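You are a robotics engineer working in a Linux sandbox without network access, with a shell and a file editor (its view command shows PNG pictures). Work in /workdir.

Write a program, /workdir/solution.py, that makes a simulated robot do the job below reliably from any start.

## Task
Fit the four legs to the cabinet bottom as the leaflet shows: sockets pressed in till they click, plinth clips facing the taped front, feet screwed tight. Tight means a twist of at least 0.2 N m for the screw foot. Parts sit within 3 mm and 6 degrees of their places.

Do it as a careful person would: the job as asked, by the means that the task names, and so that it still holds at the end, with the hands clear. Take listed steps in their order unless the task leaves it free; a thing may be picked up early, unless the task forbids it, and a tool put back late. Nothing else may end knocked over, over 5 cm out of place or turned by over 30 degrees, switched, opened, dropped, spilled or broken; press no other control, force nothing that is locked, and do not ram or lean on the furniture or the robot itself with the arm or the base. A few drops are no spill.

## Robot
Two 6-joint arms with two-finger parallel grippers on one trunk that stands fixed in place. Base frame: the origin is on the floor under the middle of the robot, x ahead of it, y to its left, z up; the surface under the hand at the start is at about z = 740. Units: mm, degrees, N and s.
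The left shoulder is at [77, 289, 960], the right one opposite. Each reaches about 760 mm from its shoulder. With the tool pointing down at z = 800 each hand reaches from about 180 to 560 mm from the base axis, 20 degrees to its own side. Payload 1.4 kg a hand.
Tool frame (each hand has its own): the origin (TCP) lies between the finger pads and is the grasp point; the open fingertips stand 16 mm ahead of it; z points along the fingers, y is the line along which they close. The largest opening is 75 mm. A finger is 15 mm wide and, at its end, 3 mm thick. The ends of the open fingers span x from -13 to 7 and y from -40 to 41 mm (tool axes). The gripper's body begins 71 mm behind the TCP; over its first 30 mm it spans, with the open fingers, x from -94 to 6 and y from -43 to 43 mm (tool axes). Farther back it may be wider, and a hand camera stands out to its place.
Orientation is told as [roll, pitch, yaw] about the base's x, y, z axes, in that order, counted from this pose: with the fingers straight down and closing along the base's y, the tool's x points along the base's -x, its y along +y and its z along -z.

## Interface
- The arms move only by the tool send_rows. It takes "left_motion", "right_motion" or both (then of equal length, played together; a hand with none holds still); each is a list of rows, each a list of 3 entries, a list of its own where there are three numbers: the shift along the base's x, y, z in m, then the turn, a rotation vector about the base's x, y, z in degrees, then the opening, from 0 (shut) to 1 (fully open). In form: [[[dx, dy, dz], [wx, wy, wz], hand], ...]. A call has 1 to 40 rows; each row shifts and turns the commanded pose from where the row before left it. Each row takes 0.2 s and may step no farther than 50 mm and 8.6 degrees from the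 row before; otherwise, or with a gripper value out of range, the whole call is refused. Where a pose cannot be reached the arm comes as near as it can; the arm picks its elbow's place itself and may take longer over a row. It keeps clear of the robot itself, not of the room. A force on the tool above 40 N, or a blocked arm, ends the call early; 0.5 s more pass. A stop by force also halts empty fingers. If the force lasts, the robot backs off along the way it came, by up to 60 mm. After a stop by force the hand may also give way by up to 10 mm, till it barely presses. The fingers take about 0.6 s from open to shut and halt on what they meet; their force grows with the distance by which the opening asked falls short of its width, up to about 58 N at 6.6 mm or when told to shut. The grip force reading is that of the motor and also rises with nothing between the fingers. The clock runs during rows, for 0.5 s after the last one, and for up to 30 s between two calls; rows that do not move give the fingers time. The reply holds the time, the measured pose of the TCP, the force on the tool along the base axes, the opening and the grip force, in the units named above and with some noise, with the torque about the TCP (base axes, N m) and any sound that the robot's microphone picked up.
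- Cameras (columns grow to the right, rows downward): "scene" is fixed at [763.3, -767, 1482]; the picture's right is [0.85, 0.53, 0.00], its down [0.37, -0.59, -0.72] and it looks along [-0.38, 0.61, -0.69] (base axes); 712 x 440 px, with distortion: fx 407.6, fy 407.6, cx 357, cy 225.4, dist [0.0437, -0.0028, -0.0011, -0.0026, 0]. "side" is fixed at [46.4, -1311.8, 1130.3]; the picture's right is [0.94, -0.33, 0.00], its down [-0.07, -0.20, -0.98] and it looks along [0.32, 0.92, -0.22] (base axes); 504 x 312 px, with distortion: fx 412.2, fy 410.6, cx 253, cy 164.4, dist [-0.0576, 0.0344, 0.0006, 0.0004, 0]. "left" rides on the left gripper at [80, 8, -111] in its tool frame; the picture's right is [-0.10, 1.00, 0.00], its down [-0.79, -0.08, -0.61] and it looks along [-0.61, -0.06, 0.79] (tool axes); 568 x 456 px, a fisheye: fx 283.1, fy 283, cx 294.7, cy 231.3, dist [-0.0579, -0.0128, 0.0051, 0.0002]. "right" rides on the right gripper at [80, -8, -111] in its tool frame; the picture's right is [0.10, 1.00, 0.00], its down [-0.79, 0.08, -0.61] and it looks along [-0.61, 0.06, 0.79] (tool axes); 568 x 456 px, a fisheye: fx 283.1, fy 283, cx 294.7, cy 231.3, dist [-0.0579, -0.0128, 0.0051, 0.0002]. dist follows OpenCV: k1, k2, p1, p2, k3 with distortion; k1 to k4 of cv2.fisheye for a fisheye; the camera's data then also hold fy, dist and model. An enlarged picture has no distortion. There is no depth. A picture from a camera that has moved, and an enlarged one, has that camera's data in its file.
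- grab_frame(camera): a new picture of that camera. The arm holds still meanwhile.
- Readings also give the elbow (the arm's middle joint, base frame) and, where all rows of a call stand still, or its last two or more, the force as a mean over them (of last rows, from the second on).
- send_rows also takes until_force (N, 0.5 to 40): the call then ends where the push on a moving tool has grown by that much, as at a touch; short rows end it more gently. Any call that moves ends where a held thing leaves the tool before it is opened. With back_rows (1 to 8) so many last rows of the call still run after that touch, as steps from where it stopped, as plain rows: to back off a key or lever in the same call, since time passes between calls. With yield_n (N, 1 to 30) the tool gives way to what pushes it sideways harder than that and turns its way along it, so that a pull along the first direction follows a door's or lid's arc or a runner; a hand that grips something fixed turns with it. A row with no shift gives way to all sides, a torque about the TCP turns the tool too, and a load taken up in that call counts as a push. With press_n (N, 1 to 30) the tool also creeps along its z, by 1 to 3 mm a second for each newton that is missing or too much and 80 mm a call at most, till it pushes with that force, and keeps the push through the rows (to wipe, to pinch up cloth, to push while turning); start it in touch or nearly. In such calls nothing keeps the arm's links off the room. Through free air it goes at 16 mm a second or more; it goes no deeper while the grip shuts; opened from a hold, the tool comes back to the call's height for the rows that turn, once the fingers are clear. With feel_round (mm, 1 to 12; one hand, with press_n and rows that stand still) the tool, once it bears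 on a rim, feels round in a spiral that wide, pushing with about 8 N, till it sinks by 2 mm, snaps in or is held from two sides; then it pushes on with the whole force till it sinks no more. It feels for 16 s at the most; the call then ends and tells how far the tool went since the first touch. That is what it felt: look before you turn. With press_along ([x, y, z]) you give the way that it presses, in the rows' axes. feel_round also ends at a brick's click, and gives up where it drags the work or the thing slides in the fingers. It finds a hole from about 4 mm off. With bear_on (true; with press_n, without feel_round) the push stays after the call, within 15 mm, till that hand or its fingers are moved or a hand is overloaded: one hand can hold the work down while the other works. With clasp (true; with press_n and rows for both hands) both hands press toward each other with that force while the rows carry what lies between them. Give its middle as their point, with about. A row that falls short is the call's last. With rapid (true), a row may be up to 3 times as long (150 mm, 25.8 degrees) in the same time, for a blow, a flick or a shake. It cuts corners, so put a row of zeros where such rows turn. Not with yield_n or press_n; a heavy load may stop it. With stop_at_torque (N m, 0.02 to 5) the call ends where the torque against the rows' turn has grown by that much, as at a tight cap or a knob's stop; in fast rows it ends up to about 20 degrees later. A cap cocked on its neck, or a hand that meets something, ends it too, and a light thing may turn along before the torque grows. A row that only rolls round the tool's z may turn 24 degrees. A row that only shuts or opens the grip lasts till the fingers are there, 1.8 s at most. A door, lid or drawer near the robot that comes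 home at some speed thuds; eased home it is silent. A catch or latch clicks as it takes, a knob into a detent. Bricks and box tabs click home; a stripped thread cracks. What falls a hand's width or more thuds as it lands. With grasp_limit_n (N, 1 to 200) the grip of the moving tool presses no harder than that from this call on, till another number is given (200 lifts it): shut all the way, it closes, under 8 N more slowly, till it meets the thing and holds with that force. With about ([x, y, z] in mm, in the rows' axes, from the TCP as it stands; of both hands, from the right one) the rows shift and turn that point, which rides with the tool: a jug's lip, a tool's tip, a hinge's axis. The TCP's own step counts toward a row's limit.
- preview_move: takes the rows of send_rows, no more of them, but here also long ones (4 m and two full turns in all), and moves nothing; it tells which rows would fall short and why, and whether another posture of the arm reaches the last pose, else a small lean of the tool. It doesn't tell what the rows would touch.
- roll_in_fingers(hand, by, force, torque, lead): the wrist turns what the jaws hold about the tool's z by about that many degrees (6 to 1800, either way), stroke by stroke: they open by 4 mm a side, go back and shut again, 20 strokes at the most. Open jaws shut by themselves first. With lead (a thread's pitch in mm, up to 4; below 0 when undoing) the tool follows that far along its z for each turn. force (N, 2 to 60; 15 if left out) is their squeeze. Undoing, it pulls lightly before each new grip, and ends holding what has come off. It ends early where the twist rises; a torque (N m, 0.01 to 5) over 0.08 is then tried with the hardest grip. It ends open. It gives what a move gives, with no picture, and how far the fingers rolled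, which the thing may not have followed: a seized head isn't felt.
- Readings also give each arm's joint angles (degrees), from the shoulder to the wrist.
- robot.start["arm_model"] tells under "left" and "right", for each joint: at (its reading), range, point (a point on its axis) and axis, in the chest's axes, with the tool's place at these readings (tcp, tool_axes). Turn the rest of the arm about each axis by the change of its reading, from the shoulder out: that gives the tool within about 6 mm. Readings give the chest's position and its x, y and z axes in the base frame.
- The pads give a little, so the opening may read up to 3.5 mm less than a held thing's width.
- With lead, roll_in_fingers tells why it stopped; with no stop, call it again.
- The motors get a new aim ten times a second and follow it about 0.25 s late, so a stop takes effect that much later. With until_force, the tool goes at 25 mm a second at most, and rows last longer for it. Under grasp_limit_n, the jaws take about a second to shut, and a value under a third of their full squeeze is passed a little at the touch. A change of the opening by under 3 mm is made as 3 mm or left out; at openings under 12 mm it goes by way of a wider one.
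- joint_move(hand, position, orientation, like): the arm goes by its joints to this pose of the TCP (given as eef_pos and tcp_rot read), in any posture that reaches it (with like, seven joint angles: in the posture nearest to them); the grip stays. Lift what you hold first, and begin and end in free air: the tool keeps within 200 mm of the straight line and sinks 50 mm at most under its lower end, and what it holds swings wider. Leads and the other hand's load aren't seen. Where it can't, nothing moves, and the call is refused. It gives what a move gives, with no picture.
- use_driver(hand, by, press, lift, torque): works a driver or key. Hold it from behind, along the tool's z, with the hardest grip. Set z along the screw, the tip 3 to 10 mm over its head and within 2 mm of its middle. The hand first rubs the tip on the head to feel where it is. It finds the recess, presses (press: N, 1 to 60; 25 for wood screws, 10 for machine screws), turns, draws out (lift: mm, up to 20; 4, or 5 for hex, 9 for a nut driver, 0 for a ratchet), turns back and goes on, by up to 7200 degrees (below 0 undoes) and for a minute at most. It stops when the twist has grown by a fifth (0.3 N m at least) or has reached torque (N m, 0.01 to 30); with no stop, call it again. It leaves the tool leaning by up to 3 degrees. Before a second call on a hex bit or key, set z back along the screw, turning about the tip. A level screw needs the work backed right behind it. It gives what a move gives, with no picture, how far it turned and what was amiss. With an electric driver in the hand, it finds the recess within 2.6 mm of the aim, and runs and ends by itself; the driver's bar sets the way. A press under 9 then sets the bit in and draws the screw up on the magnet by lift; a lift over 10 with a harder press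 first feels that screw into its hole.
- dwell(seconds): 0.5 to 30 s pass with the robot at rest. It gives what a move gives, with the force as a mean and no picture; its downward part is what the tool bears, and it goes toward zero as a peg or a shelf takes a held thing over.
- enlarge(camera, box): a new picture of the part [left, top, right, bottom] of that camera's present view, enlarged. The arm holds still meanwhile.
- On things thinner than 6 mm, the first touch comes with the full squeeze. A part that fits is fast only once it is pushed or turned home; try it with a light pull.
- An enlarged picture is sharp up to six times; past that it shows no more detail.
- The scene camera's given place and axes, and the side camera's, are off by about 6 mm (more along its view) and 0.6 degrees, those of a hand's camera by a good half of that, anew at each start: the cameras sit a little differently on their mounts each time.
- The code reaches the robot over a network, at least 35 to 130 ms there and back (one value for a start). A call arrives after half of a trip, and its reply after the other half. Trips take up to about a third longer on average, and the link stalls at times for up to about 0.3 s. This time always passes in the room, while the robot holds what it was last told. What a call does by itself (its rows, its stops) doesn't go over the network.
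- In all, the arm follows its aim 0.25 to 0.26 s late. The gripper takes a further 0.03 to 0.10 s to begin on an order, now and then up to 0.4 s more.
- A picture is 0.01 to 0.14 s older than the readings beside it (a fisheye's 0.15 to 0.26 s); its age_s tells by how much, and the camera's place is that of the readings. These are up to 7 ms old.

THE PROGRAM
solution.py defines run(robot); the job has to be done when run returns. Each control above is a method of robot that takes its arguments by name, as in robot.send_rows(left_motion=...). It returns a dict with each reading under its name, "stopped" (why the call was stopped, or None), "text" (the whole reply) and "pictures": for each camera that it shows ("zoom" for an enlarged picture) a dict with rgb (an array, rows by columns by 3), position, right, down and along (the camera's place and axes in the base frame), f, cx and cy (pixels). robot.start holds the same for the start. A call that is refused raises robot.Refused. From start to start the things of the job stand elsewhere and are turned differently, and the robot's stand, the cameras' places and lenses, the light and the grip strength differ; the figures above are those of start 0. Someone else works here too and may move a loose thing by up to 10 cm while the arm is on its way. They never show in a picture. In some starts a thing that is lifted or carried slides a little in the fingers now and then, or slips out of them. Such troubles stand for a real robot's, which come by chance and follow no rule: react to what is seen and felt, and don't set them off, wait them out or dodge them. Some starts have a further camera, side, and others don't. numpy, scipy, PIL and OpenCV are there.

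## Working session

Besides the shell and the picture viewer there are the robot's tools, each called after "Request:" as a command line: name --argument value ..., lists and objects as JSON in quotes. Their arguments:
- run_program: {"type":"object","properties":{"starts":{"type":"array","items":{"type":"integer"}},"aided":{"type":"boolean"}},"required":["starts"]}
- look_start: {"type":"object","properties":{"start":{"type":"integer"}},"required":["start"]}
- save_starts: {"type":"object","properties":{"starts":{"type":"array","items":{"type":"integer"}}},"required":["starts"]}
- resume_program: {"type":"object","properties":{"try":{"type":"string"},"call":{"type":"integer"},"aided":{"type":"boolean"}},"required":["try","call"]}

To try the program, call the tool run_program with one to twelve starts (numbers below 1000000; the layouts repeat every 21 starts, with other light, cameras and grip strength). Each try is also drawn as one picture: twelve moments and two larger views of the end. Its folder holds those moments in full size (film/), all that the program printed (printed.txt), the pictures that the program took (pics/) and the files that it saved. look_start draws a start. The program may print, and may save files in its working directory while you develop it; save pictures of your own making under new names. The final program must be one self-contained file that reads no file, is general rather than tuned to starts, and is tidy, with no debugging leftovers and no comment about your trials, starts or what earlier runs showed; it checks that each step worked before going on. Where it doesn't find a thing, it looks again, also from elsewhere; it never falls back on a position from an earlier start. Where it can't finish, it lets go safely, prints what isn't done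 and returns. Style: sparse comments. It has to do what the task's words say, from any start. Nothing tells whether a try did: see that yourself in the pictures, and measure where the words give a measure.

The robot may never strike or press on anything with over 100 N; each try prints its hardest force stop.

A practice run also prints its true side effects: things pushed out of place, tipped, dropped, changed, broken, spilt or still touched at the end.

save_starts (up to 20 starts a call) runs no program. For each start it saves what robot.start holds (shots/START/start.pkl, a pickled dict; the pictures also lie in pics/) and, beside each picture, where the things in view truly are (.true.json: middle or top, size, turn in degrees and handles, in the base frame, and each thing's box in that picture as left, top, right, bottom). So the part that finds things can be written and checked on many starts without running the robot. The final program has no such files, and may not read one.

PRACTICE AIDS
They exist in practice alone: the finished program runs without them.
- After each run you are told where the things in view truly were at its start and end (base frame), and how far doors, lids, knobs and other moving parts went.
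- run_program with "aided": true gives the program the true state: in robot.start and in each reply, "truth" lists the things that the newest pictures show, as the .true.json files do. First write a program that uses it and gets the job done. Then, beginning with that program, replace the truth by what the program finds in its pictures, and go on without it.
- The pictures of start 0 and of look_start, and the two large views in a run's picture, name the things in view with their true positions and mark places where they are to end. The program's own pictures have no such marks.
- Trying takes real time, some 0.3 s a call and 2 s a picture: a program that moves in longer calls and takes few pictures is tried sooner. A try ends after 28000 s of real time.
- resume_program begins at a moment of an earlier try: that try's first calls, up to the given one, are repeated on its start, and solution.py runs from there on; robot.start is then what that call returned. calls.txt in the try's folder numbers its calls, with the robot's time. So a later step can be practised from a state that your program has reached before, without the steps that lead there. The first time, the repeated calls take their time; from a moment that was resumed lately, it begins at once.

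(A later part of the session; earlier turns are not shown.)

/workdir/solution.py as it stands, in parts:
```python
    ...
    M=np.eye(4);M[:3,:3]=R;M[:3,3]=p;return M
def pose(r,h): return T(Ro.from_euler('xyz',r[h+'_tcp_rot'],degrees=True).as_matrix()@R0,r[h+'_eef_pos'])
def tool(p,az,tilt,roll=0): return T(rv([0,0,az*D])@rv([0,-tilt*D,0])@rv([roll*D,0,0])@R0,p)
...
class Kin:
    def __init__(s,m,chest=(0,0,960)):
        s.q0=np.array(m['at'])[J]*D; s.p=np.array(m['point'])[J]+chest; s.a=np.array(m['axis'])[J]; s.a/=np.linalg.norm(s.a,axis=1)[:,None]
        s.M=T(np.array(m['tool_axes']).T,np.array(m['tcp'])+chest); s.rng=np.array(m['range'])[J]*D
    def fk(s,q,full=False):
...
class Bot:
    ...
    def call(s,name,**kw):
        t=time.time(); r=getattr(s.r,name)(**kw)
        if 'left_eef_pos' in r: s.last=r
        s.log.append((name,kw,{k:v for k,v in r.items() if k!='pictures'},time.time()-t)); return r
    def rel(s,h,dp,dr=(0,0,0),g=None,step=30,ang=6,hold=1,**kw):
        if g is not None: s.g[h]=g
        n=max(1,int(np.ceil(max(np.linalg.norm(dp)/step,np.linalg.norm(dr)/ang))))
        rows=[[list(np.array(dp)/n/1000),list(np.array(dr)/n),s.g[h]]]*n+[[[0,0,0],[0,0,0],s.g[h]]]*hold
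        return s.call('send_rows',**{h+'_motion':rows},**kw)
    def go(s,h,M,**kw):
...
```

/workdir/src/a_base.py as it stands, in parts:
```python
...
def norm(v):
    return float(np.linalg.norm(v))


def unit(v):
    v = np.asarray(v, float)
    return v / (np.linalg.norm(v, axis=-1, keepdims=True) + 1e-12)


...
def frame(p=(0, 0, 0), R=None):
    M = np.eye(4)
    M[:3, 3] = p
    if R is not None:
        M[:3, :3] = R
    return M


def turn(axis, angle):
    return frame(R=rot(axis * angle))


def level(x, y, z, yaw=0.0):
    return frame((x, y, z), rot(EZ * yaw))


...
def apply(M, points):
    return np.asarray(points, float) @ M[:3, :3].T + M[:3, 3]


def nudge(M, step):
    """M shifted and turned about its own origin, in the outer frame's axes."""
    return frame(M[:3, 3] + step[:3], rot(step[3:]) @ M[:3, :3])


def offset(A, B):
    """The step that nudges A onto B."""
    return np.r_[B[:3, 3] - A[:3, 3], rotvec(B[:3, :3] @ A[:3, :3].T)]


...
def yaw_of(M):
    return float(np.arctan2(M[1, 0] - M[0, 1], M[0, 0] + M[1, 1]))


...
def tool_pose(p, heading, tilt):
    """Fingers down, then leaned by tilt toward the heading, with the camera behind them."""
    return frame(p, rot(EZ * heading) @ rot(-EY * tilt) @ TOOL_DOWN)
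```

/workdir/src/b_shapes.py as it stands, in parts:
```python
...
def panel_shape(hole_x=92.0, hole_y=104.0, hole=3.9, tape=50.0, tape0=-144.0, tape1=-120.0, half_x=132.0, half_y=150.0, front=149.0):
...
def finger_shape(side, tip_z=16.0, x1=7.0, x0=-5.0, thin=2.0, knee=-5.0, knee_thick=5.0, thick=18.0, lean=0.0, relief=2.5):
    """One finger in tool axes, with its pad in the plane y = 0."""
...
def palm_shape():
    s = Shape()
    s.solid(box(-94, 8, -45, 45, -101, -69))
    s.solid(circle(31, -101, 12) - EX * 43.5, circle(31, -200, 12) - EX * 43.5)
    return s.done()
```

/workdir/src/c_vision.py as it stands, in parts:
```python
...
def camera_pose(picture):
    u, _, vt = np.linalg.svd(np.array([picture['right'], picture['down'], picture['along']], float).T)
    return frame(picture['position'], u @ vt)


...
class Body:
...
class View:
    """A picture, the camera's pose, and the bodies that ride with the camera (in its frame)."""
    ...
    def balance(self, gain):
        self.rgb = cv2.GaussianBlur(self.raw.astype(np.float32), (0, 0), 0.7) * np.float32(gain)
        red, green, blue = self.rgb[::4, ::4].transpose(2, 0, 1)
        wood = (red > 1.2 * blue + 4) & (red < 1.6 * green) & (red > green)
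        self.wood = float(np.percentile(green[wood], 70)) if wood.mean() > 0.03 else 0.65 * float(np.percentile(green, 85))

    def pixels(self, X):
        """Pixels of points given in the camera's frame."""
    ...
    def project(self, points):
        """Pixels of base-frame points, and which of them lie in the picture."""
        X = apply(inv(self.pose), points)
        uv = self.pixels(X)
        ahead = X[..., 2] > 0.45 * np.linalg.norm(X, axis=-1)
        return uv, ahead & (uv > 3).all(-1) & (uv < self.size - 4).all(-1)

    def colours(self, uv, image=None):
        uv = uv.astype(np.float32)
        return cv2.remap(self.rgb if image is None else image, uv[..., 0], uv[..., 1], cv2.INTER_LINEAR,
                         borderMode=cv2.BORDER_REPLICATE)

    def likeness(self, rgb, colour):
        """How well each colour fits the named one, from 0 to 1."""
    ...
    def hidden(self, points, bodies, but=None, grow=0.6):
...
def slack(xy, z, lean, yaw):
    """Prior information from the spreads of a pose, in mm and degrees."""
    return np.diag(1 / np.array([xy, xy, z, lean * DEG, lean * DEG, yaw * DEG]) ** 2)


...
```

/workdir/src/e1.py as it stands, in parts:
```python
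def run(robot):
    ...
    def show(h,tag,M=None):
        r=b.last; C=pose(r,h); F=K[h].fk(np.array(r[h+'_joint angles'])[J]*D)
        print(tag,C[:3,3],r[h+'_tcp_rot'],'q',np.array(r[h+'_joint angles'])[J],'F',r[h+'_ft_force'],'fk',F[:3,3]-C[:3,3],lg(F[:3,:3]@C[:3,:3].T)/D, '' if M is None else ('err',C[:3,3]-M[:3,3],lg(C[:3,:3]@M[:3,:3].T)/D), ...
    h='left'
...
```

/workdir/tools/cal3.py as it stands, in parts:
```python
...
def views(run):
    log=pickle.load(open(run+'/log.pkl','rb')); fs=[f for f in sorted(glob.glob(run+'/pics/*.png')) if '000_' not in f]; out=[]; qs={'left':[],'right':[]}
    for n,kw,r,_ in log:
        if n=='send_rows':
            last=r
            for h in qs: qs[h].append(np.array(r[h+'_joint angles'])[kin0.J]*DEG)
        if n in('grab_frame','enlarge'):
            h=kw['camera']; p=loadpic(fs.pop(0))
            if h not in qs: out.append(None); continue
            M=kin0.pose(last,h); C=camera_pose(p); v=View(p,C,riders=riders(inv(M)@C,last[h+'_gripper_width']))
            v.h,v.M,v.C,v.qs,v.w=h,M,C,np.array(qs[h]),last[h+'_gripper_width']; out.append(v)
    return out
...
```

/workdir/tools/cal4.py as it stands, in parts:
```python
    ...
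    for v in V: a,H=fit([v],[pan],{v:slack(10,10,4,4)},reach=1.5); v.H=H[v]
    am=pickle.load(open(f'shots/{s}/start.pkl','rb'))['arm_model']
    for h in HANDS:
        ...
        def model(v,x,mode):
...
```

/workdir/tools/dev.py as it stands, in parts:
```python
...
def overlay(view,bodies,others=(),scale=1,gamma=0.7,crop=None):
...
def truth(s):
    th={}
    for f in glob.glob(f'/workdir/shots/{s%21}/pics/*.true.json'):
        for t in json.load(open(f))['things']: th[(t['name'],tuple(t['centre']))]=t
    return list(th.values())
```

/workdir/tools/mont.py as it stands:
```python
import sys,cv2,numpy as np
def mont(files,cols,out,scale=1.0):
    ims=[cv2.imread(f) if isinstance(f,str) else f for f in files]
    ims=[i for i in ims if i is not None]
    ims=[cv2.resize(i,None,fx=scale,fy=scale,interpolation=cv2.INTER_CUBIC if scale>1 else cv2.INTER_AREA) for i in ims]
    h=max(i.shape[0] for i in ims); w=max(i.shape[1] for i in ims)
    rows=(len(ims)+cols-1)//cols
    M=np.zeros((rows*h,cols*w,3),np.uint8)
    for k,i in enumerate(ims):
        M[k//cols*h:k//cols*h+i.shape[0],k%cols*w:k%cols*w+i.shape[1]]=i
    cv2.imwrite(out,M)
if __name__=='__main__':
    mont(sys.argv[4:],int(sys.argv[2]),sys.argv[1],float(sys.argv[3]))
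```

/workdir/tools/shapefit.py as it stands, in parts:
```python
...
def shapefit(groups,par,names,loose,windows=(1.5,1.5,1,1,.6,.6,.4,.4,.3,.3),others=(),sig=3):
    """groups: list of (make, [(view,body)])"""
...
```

```bash
cd /workdir
cat > src/d_arm.py <<'E'
# ---------------------------------------------------------------- the arms

FINGERS = {side: finger_shape(side) for side in (-1, 1)}
PALM = palm_shape()
PANEL = panel_shape()
FULL_OPENING = 75.0
JOINTS = [0, 1, 3, 4, 5, 6]


def dot(a, b):
    return (a * b).sum(-1)


class Chain:
    """Kinematics of one arm as its motors tell them."""

    def __init__(self, model, chest):
        self.rest = np.array(model['at'])[JOINTS] * DEG
        self.limits = np.array(model['range'])[JOINTS] * DEG
        self.points = np.array(model['point'])[JOINTS] + chest
        self.axes = unit(np.array(model['axis'])[JOINTS])
        u, _, vt = np.linalg.svd(np.array(model['tool_axes']).T)
        self.tool = frame(np.array(model['tcp']) + chest, u @ vt)
        P, A = self.points, self.axes
        wrist = P[5] + A[5] * ((P[4] - P[5]) @ A[5])
        self.wrist = apply(inv(self.tool), wrist)
        self.base = P[0]
        self.shoulder = (norm((P[1] - P[0])[:2]), P[1][2])
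        self.links = (norm(P[2] - P[1]), norm(P[3] - P[2]), norm(wrist - P[3]))
        self.signs, self.zero = np.ones(6), np.zeros(6)
        at_rest = self.solve(self.tool)[0]
        self.signs = np.sign(np.diag(self.solve(np.array([self.forward(self.rest + 0.01 * e) for e in np.eye(6)]))[0] - at_rest))
        self.zero = self.rest - self.signs * at_rest

    def forward(self, q, joints=False):
        M, points, axes = np.eye(4), [], []
        for p, a, angle in zip(self.points, self.axes, q - self.rest):
            points.append(M[:3, :3] @ p + M[:3, 3])
            axes.append(M[:3, :3] @ a)
            R = rot(a * angle)
            M = M @ frame(p - R @ p, R)
        return (M @ self.tool, np.array(points), np.array(axes)) if joints else M @ self.tool

    def solve(self, M):
        """Joint angles for a stack of poses, and the reach in mm that each leaves unused."""
        x, z = M[..., :3, 0], M[..., :3, 2]
        wrist = M[..., :3, :3] @ self.wrist + M[..., :3, 3]
        d = wrist - self.base
        swing = np.arctan2(d[..., 1], d[..., 0])
        out = np.stack([np.cos(swing), np.sin(swing), 0 * swing], -1)
        across = np.cross(EZ, out)
        pitch = np.arctan2(dot(z, out), z[..., 2]) % (2 * np.pi)
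        upper, fore, drop = self.links
        r = dot(d, out) - self.shoulder[0] - drop * np.sin(pitch)
        h = wrist[..., 2] - self.shoulder[1] - drop * np.cos(pitch)
        span = np.hypot(r, h)
        elbow = np.arccos(np.clip((span ** 2 - upper ** 2 - fore ** 2) / (2 * upper * fore), -1, 1))
        lift = np.arctan2(r, h) - np.arctan2(fore * np.sin(elbow), upper + fore * np.cos(elbow))
        hinge = unit(np.cross(across, z))
        roll = np.arctan2(dot(np.cross(hinge, x), z), dot(hinge, x))
        angles = np.stack([swing, lift, elbow, pitch - lift - elbow, np.arcsin(np.clip(dot(z, across), -1, 1)), roll], -1)
        return self.zero + self.signs * angles, upper + fore - span


class Arm:
    """One arm with its camera. Poses are true ones, through a calibration against the panel."""

    SPREADS = np.r_[30, 30, 8, np.array([1.0, 1.0, 5.0]) * DEG,            # base
                    6, 6, 8, np.full(3, 0.5 * DEG),                        # camera
                    np.array([0.1, 1.5, 1.5, 4, 3, 5]) * DEG,              # joint zeros
                    np.array([0.08, 0.08, 0.5, 0.5]) * DEG,                # sag per N m
                    np.array([0.04, 0.05, 0.05]) * DEG, 1.5, 1.5, 1.5]     # play, link lengths
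    PLAY = np.array([0.14, 0.05, 0.05]) * DEG
    LOOSE_JOINTS = [0, 4, 5]
    MARGINS = np.array([3, 3, 3, 2.5, 12, 4]) * DEG

    def __init__(self, link, name):
        self.link, self.name = link, name
        self.side = 1 if name == 'left' else -1
        self.chain = Chain(link.reply['arm_model'][name], np.array(link.reply['chest position']))
        self.mount = inv(self.reading()) @ camera_pose(link.reply['pictures'][name])
        self.camera = self.mount.copy()
        self.errors = np.zeros(len(self.SPREADS))
        self.gain = np.ones(3)
        self.q = self.chain.solve(self.reading())[0]
        self.play = np.zeros(3)
        self.sights = []
        self.opening = self.width()
        self.load = None

    def reading(self):
        reply = self.link.reply
        R = Rotation.from_euler('xyz', reply[self.name + '_tcp_rot'], degrees=True).as_matrix()
        return frame(reply[self.name + '_eef_pos'], R @ TOOL_DOWN)

    def width(self):
        return self.link.reply[self.name + '_gripper_width']

    def force(self):
        return np.array(self.link.reply[self.name + '_ft_force'])

    def torque(self):
        return np.array(self.link.reply[self.name + '_ft_torque'])

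    def track(self, q):
        self.play = self.play_after(q)
        self.q = q

    def play_after(self, q):
        return np.clip(self.play + (q - self.q)[self.LOOSE_JOINTS] / self.PLAY, -1, 1)

    def true_camera(self, reading, play, errors=None):
        e = self.errors if errors is None else errors
        q = self.chain.solve(reading)[0]
        M, P, A = self.chain.forward(q, True)
        weights = np.array([14, 10, 8, 9]) / 1000
        centres = np.array([(P[1] + P[2]) / 2, (P[2] + P[3]) / 2, (P[3] + P[4]) / 2, apply(M, (-30, 0, -110))])
        moments = [A[j] @ np.cross(weights[j - 1:] @ (centres[j - 1:] - P[j]), -EZ) for j in range(1, 5)]
        q = q + e[12:18]
        q[1:5] += e[18:22] * (moments - np.array([10, 5, 0, 0]))
        q[self.LOOSE_JOINTS] += (e[22:25] - self.PLAY) * play
        stretch = frame(e[25:28] @ unit(P[2:5] - P[1:4]))
        C = stretch @ self.chain.forward(q) @ inv(M) @ reading @ self.mount @ frame(e[6:9], rot(e[9:12]))
        return self.base_error(e) @ C

    @staticmethod
    def base_error(e):
        middle = np.array([450, 0, PANEL_Z])
        return frame(middle + e[:3], rot(e[3:6])) @ frame(-middle)

    def pose(self):
        return self.true_camera(self.reading(), self.play) @ inv(self.camera)

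    def reading_for(self, M, play=None):
        """What the motors have to read for the tool to be truly at M."""
        reading = self.chain.forward(self.joints_for(M)[0])
        for _ in range(3):
            now = self.play_after(self.chain.solve(reading)[0]) if play is None else play
            reading = nudge(reading, offset(self.true_camera(reading, now) @ inv(self.camera), M))
        return reading

    def joints_for(self, M):
        """Joint readings for a stack of true poses, and how far in mm each is from the arm's limits."""
        e = self.errors
        flange = inv(self.base_error(e)) @ M @ self.camera @ inv(self.mount @ frame(e[6:9], rot(e[9:12])))
        q, spare = self.chain.solve(flange)
        q = q - e[12:18]
        room = np.minimum(q - self.chain.limits[:, 0], self.chain.limits[:, 1] - q) - self.MARGINS
        return q, np.minimum(spare - 6, 2 * room.min(-1) / DEG)

    def pose_at(self, q):
        e = self.errors
        return (self.base_error(e) @ self.chain.forward(q + e[12:18]) @ self.mount @ frame(e[6:9], rot(e[9:12]))
                @ inv(self.camera))

    def calibrate(self, view, information):
        """Takes in where the camera truly was for this view."""
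        spread = np.linalg.inv(information) + np.linalg.inv(slack(0.25, 0.25, 0.05, 0.05))
        self.sights.append((view.reading, view.play, view.pose, np.linalg.cholesky(np.linalg.inv(spread)).T))

        def misses(x):
            return np.concatenate([L @ offset(self.true_camera(reading, play, x * self.SPREADS), C)
                                   for reading, play, C, L in self.sights])

        x = self.errors / self.SPREADS
        for _ in range(2):
            r = misses(x)
            J = np.array([misses(x + 1e-3 * e) - r for e in np.eye(len(x))]).T * 1e3
            weight = np.ones(len(r))
            for _ in range(4):
                step = -np.linalg.solve(J.T @ (weight[:, None] * J) + np.eye(len(x)), J.T @ (weight * r) + x)
                weight = np.repeat(1 / (1 + ((r + J @ step).reshape(-1, 6) ** 2).mean(1) / 9), 6)
            x = x + step
        self.errors = x * self.SPREADS

    def riders(self):
        back = inv(self.camera)
        bodies = [Body(FINGERS[side], back @ frame((0, side * self.width() / 2, 0))) for side in (-1, 1)]
        return bodies + [Body(PALM, back)] + ([self.load] if self.load else [])

    def look(self, points=None, margin=10):
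        """A new view: the whole picture, or the part with these points enlarged."""
        pose = self.true_camera(self.reading(), self.play)
        if points is None:
            picture = self.link.call('grab_frame', camera=self.name)['pictures'][self.name]
        else:
            whole = self.link.whole[self.name]
            uv = whole.pixels(apply(inv(pose), points))
            half = min(max(np.ptp(uv, axis=0).max() / 2 + margin, 48), 150)
            middle = np.clip((uv.min(0) + uv.max(0)) / 2, half, whole.size - half - 1)
            corners = np.rint(np.r_[middle - half, middle + half]).astype(int)
            picture = self.link.call('enlarge', camera=self.name, box=corners.tolist())['pictures']['zoom']
        view = View(picture, pose, self.gain, self.riders())
        view.reading, view.play = self.reading(), self.play
        return view

    def send(self, readings, wait=2, **options):
        """Moves through these poses, as the motors would read them, starting from where the arm is."""
        rows, before = [], self.reading()
        for M in readings:
            step = offset(before, M)
            count = int(max(norm(step[:3]) / 48, norm(step[3:]) / (8.3 * DEG))) + 1
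            rows += [step / count] * count
            before = M
        return self.steps(rows + [np.zeros(6)] * wait, **options)

    def steps(self, steps, **options):
        grip = float(np.clip(self.opening / FULL_OPENING, 0, 1))
        for start in range(0, len(steps), 40):
            part = steps[start:start + 40]
            rows = [[(step[:3] / 1000).tolist(), (step[3:] / DEG).tolist(), grip] for step in part]
            reply = self.link.call('send_rows', **{self.name + '_motion': rows}, **options)
            moved = [step for step in part if step.any()]
            if len(moved) > 1:
                self.track(self.chain.solve(nudge(self.reading(), -sum(moved[-2:])))[0])
            self.track(self.chain.solve(self.reading())[0])
            if reply['stopped']:
                break
        return reply

    def sweep(self, path, pace=1.0, **options):
        """Follows a list of joint readings smoothly."""
        path = np.array([self.q] + list(path))
        dense = np.vstack([np.linspace(a, b, 8, endpoint=False) for a, b in zip(path, path[1:])] + [path[-1:]])
        poses = [self.chain.forward(q) for q in dense]
        gaps = [offset(a, b) for a, b in zip(poses, poses[1:])]
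        length = np.r_[0, np.cumsum([max(norm(g[:3]) / 32, norm(g[3:]) / (6.5 * DEG), 1e-6) for g in gaps])] / pace
        count = int(length[-1]) + 3
        speed = np.minimum(1, np.minimum(np.arange(count) + 1, count - np.arange(count)) / 2.5)
        marks = np.cumsum(speed) / speed.sum() * length[-1]
        joints = np.array([np.interp(marks, length, column) for column in dense.T]).T
        return self.send([self.chain.forward(q) for q in joints], **options)

    def glide(self, M, speed=15.0, **options):
        """Moves the tool straight to M, at about speed mm a row."""
        start = self.reading()
        step = offset(start, self.reading_for(M))
        count = int(max(norm(step[:3]) / speed, norm(step[3:]) / (5 * DEG))) + 1
        return self.send([nudge(start, step * (i + 1) / count) for i in range(count)], **options)

    def set_opening(self, width, wait=3, **options):
        self.opening = width
        return self.steps([np.zeros(6)] * wait, **options)


class Link:
    """The robot, with its newest readings."""

    def __init__(self, robot):
        self.robot, self.reply = robot, robot.start
        self.whole = {name: View(robot.start['pictures'][name], np.eye(4)) for name in HANDS}

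    def call(self, name, **arguments):
        reply = getattr(self.robot, name)(**arguments)
        if 'left_eef_pos' in reply:
            self.reply = reply
        return reply


# ---------------------------------------------------------------- the panel

def white_gain(rgb):
    white = np.median(rgb.reshape(-1, 3), 0) + 1e-3
    return white[1] / white


def plan_view(view, colour, points, bodies=()):
    """How well the colour fits at each of a grid of points; nan where it can't be seen."""
    uv, seen = view.project(points)
    values = view.likeness(view.colours(uv), colour)
    seen &= view.colours(uv).max(-1) > 6
    seen[seen] = ~view.hidden(points[seen], bodies, grow=2)
    return np.where(seen, values, np.nan)


def find_panel(view):
    """The panel's rough pose: a white rectangle with yellow tape along one short side."""
    cell = 5.0
    xs, ys = np.arange(100, 900, cell), np.arange(-450, 450, cell)
    grid = np.stack([*np.meshgrid(xs, ys), np.full((len(ys), len(xs)), PANEL_Z)], -1)
    yellow = np.nan_to_num(plan_view(view, 'yellow', grid)).astype(np.float32)
    white = np.nan_to_num(plan_view(view, 'white', grid) + yellow - 0.5).astype(np.float32)
    patch = np.stack(np.meshgrid(*[np.arange(-48, 49) * cell] * 2), -1)
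    best = (0, None)
    for yaw, size in itertools.product(np.arange(0, 360, 4) * DEG, (0.92, 1.0, 1.08)):
        x, y = np.moveaxis(patch @ rot(EZ * yaw)[:2, :2] / size, -1, 0)
        out = np.maximum(abs(x) - 132, abs(y) - 150)
        outline = (out < 0) * (0.3 + 0.7 * (out > -25)) - 1.0 * ((out > 3) & (out < 25))
        tape = 3.0 * ((abs(x) < 55) & (abs(y + 132) < 18))
        score = cv2.filter2D(white, -1, np.float32(outline)) + cv2.filter2D(yellow, -1, np.float32(tape))
        row, column = np.unravel_index(score.argmax(), score.shape)
        if score[row, column] > best[0]:
            best = (score[row, column], level(xs[column], ys[row], PANEL_Z, yaw))
    return best[1]


def sight_panel(view, panel, others=(), rough=False):
    """Corrects the view's pose from the panel's edges; returns the share found and the information."""
    start, best = view.pose, (0, view.pose, None)
    for reach in ((40, 20, 60) if rough else (0, 15, 40)):
        view.pose = start
        if reach:
            fit([view], [panel], {view: slack(12, 12, 4, 4)}, others, reach, 2.5)
        shares, information = fit([view], [panel], {view: slack(15, 15, 5, 5)}, others, 6)
        if shares[panel] > best[0]:
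            best = (shares[panel], view.pose, information[view])
        if best[0] > 0.8:
            break
    view.pose = best[1]
    return best[0], best[2]


def panel_poses(arm, panel, count):
    """Postures, as unlike each other as may be, from which the camera sees most of the panel."""
    rng = np.random.default_rng(0)
    middle = panel.pose[:3, 3]
    marks = apply(panel.pose, PANEL.points[::6])
    probe, options = arm.link.whole[arm.name], []
    probe.riders = arm.riders()
    for _ in range(1500):
        p = middle + rng.uniform((-220, -160, 130), (80, 160, 210)) + EY * arm.side * 70
        M = tool_pose(p, rng.uniform(-130, 130) * DEG, rng.uniform(-25, 55) * DEG) @ turn(EX, rng.uniform(-12, 12) * DEG)
        q, room = arm.joints_for(M)
        probe.pose = M @ arm.camera
        if room < 8 or probe.pose[2, 3] < PANEL_Z + 150 or p[0] < 300 or arm.side * p[1] < -40:
            continue
        uv, seen = probe.project(marks)
        if (seen & (uv[:, 1] > 15) & ~probe.hidden(marks, ())).mean() > 0.7:
            options.append(q)
    chosen = [arm.q]
    while options and len(chosen) <= count:
        gaps = np.linalg.norm((np.array(options)[:, None] - chosen) * (0.7, 1, 1, 1, 1, 0.6), axis=2).min(1)
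        chosen.append(options.pop(int(gaps.argmax())))
    tour = [chosen.pop(0)]
    while chosen:
        tour.append(chosen.pop(int(np.argmin([abs(q - tour[-1]).max() for q in chosen]))))
    return tour[1:]


E
cat > src/devlog.py <<'E'
import pickle, time
LOG = []
_call = Link.call
def _logged(self, name, **kw):
    t = time.time(); r = _call(self, name, **kw)
    LOG.append((name, kw, {k: v for k, v in r.items() if k != 'pictures'}, time.time() - t)); return r
Link.call = _logged
np.set_printoptions(precision=2, suppress=True, linewidth=200)
_f = open('dev.txt', 'w')
def say(*a): print(*a, file=_f, flush=True)
def save(**kw): pickle.dump(dict(log=LOG, **kw), open('log.pkl', 'wb'))
def thin(v):
    return dict(raw=v.raw, pose=v.pose, focal=v.focal, centre=v.centre, model=v.model, dist=v.dist, reading=v.reading, play=v.play)
E
cat > src/e3.py <<'E'
def run(robot):
    link = Link(robot); arms = {h: Arm(link, h) for h in HANDS}; out = {h: [] for h in HANDS}
    def hop(arm, q):
        path = np.linspace(arm.q, q, 9)[1:]
        low = min(min(M[2, 3], (M @ arm.camera)[2, 3]) for M in map(arm.pose_at, path))
        if low < 880:
            mid = arm.joints_for(tool_pose((380, arm.side * 200, 960), -arm.side * .3, .15))[0]; path = [mid, q]
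        r = arm.sweep(path, wait=3)
        if r['stopped']: say('stopped', r['stopped'])
    def park(arm): hop(arm, arm.joints_for(tool_pose((290, arm.side * 420, 980), arm.side * .4, .1))[0])
    for a in arms.values(): a.opening = 75; park(a)
    panel = None
    for arm in arms.values():
        hop(arm, arm.joints_for(tool_pose((440, arm.side * 90, 990), -arm.side * 30 * DEG, 15 * DEG))[0])
        v = arm.look(); b = v.raw[..., 2]
        v.balance(white_gain(v.raw[b >= np.percentile(b, 92)]))
        P = find_panel(v)
        if panel is None: panel = Body(PANEL, P)
        v.pose = panel.pose @ inv(P) @ v.pose
        share, H = sight_panel(v, panel, rough=True)
        G = apply(panel.pose, np.stack([*np.meshgrid(np.arange(-80, 81, 20), np.arange(-100, 101, 20)), np.zeros((11, 9))], -1))
        uv, seen = v.project(G); seen[seen] = ~v.hidden(G[seen], ())
        arm.gain = white_gain(v.colours(uv, v.raw)[seen].astype(float))
        say(arm.name, 'first', share, P[:3, 3], yaw_of(P) / DEG, arm.gain)
        arm.calibrate(v, H); out[arm.name].append(('cal', thin(v), share, H))
        for q in panel_poses(arm, panel, 11):
            hop(arm, q); v = arm.look(); p0 = v.pose
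            share, H = sight_panel(v, panel)
            d = offset(p0 @ inv(arm.camera), v.pose @ inv(arm.camera))
            say((q / DEG).round(), '%.2f' % share, d[:3], d[3:] / DEG)
            if share > .7: arm.calibrate(v, H)
            out[arm.name].append(('cal', thin(v), share, H))
        dx, dy = panel.pose[:2, 3] - (480, 0)
        for x, y, z, hd, t in ((430, 190, 930, 55, 15), (330, 320, 940, 0, 0), (420, 470, 930, -50, 15), (530, 400, 910, -15, 32), (540, 250, 910, 15, 32)):
            M = tool_pose((x + .7 * dx, arm.side * y + dy, z), arm.side * hd * DEG, t * DEG)
            while arm.joints_for(M)[1] < 5: M = frame((-10, 0, 0)) @ M
            hop(arm, arm.joints_for(M)[0]); out[arm.name].append(('survey', thin(arm.look()), 0, None))
        park(arm)
    save(out=out, panel=panel.pose, arms={h: dict(errors=a.errors, gain=a.gain, mount=a.mount) for h, a in arms.items()}, start={k: v for k, v in robot.start.items()})
E
cat > tools/t1.py <<'E'
exec(open('/workdir/tools/dev.py').read())
class R: pass
for s in range(0,20,6):
    R.start=pickle.load(open(f'shots/{s}/start.pkl','rb')); link=Link(R)
    for h in HANDS:
        a=Arm(link,h); rng=np.random.default_rng(1); Q=np.array([0,30,80,50,90,0])*DEG+rng.uniform(-1,1,(200,6))*np.array([60,40,50,40,60,110])*DEG
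        q=a.chain.solve(np.array([a.chain.forward(q) for q in Q]))[0]; t=time.time()
        t0=[x for x in truth(s) if x['name']=='bottom panel'][0]
        pp=panel_poses(a,Body(PANEL,level(*t0['centre'][:2],758,t0['yaw']*DEG)),11)
        print(s,h,np.percentile(abs(q-Q),95,axis=0)/DEG,a.chain.wrist,len(pp),'%.1f'%(time.time()-t),np.min(pp,0).round(1),np.max(pp,0).round(1),a.joints_for(tool_pose((440,a.side*90,990),-a.side*30*DEG,15*DEG))[1].round())
E
python3 tools/t1.py; cat src/[a-z]_*.py src/devlog.py src/e3.py > solution.py
```

```text
0 left [0.   0.01 0.04 0.03 0.   0.  ] [ -43.97    0.02 -166.33] 11 0.6 [ 0.  -0.3  0.8  0.1  0.7 -1.6] [1.1 0.9 2.6 1.4 2.5 1.6] 23.0
0 right [0.   0.02 0.07 0.05 0.   0.  ] [ -44.03   -0.04 -166.34] 11 0.6 [ 0.1 -0.3  0.9 -0.2  0.7 -1.6] [1.  0.9 2.5 1.4 2.5 1.6] 23.0
6 left [0.   0.01 0.01 0.01 0.   0.01] [ -44.     -0.05 -166.34] 11 0.6 [ 0.2 -0.3  0.9  0.2  0.7 -1.8] [1.  0.9 2.4 1.4 2.3 1.6] 23.0
6 right [0.01 0.01 0.02 0.01 0.01 0.01] [ -43.96   -0.05 -166.33] 11 0.5 [ 0.1 -0.4  0.7 -0.2  0.8 -1.8] [1.  1.  2.6 1.4 2.  1.6] 23.0
12 left [0.   0.02 0.03 0.03 0.   0.01] [ -44.01   -0.04 -166.28] 11 0.5 [ 0.2 -0.2  0.7  0.4  0.7 -1.8] [1.1 1.  2.4 1.4 2.3 1.8] 23.0
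12 right [0.   0.01 0.04 0.03 0.01 0.01] [ -44.03    0.03 -166.33] 11 0.6 [-0.1 -0.2  0.9 -0.2  0.6 -1.9] [1.1 0.8 2.5 1.4 2.3 1.5] 23.0
18 left [0.   0.02 0.05 0.03 0.01 0.01] [ -43.98   -0.09 -166.34] 11 0.6 [ 0.2 -0.   0.7 -0.1  0.7 -1.5] [1.  0.9 2.3 1.4 2.3 1.8] 23.0
18 right [0.   0.01 0.04 0.03 0.01 0.01] [ -44.     0.  -166.2] 11 0.7 [-0.1 -0.2  0.8 -0.2  0.7 -1.9] [0.9 1.  2.4 1.4 2.2 1.8] 23.0
```

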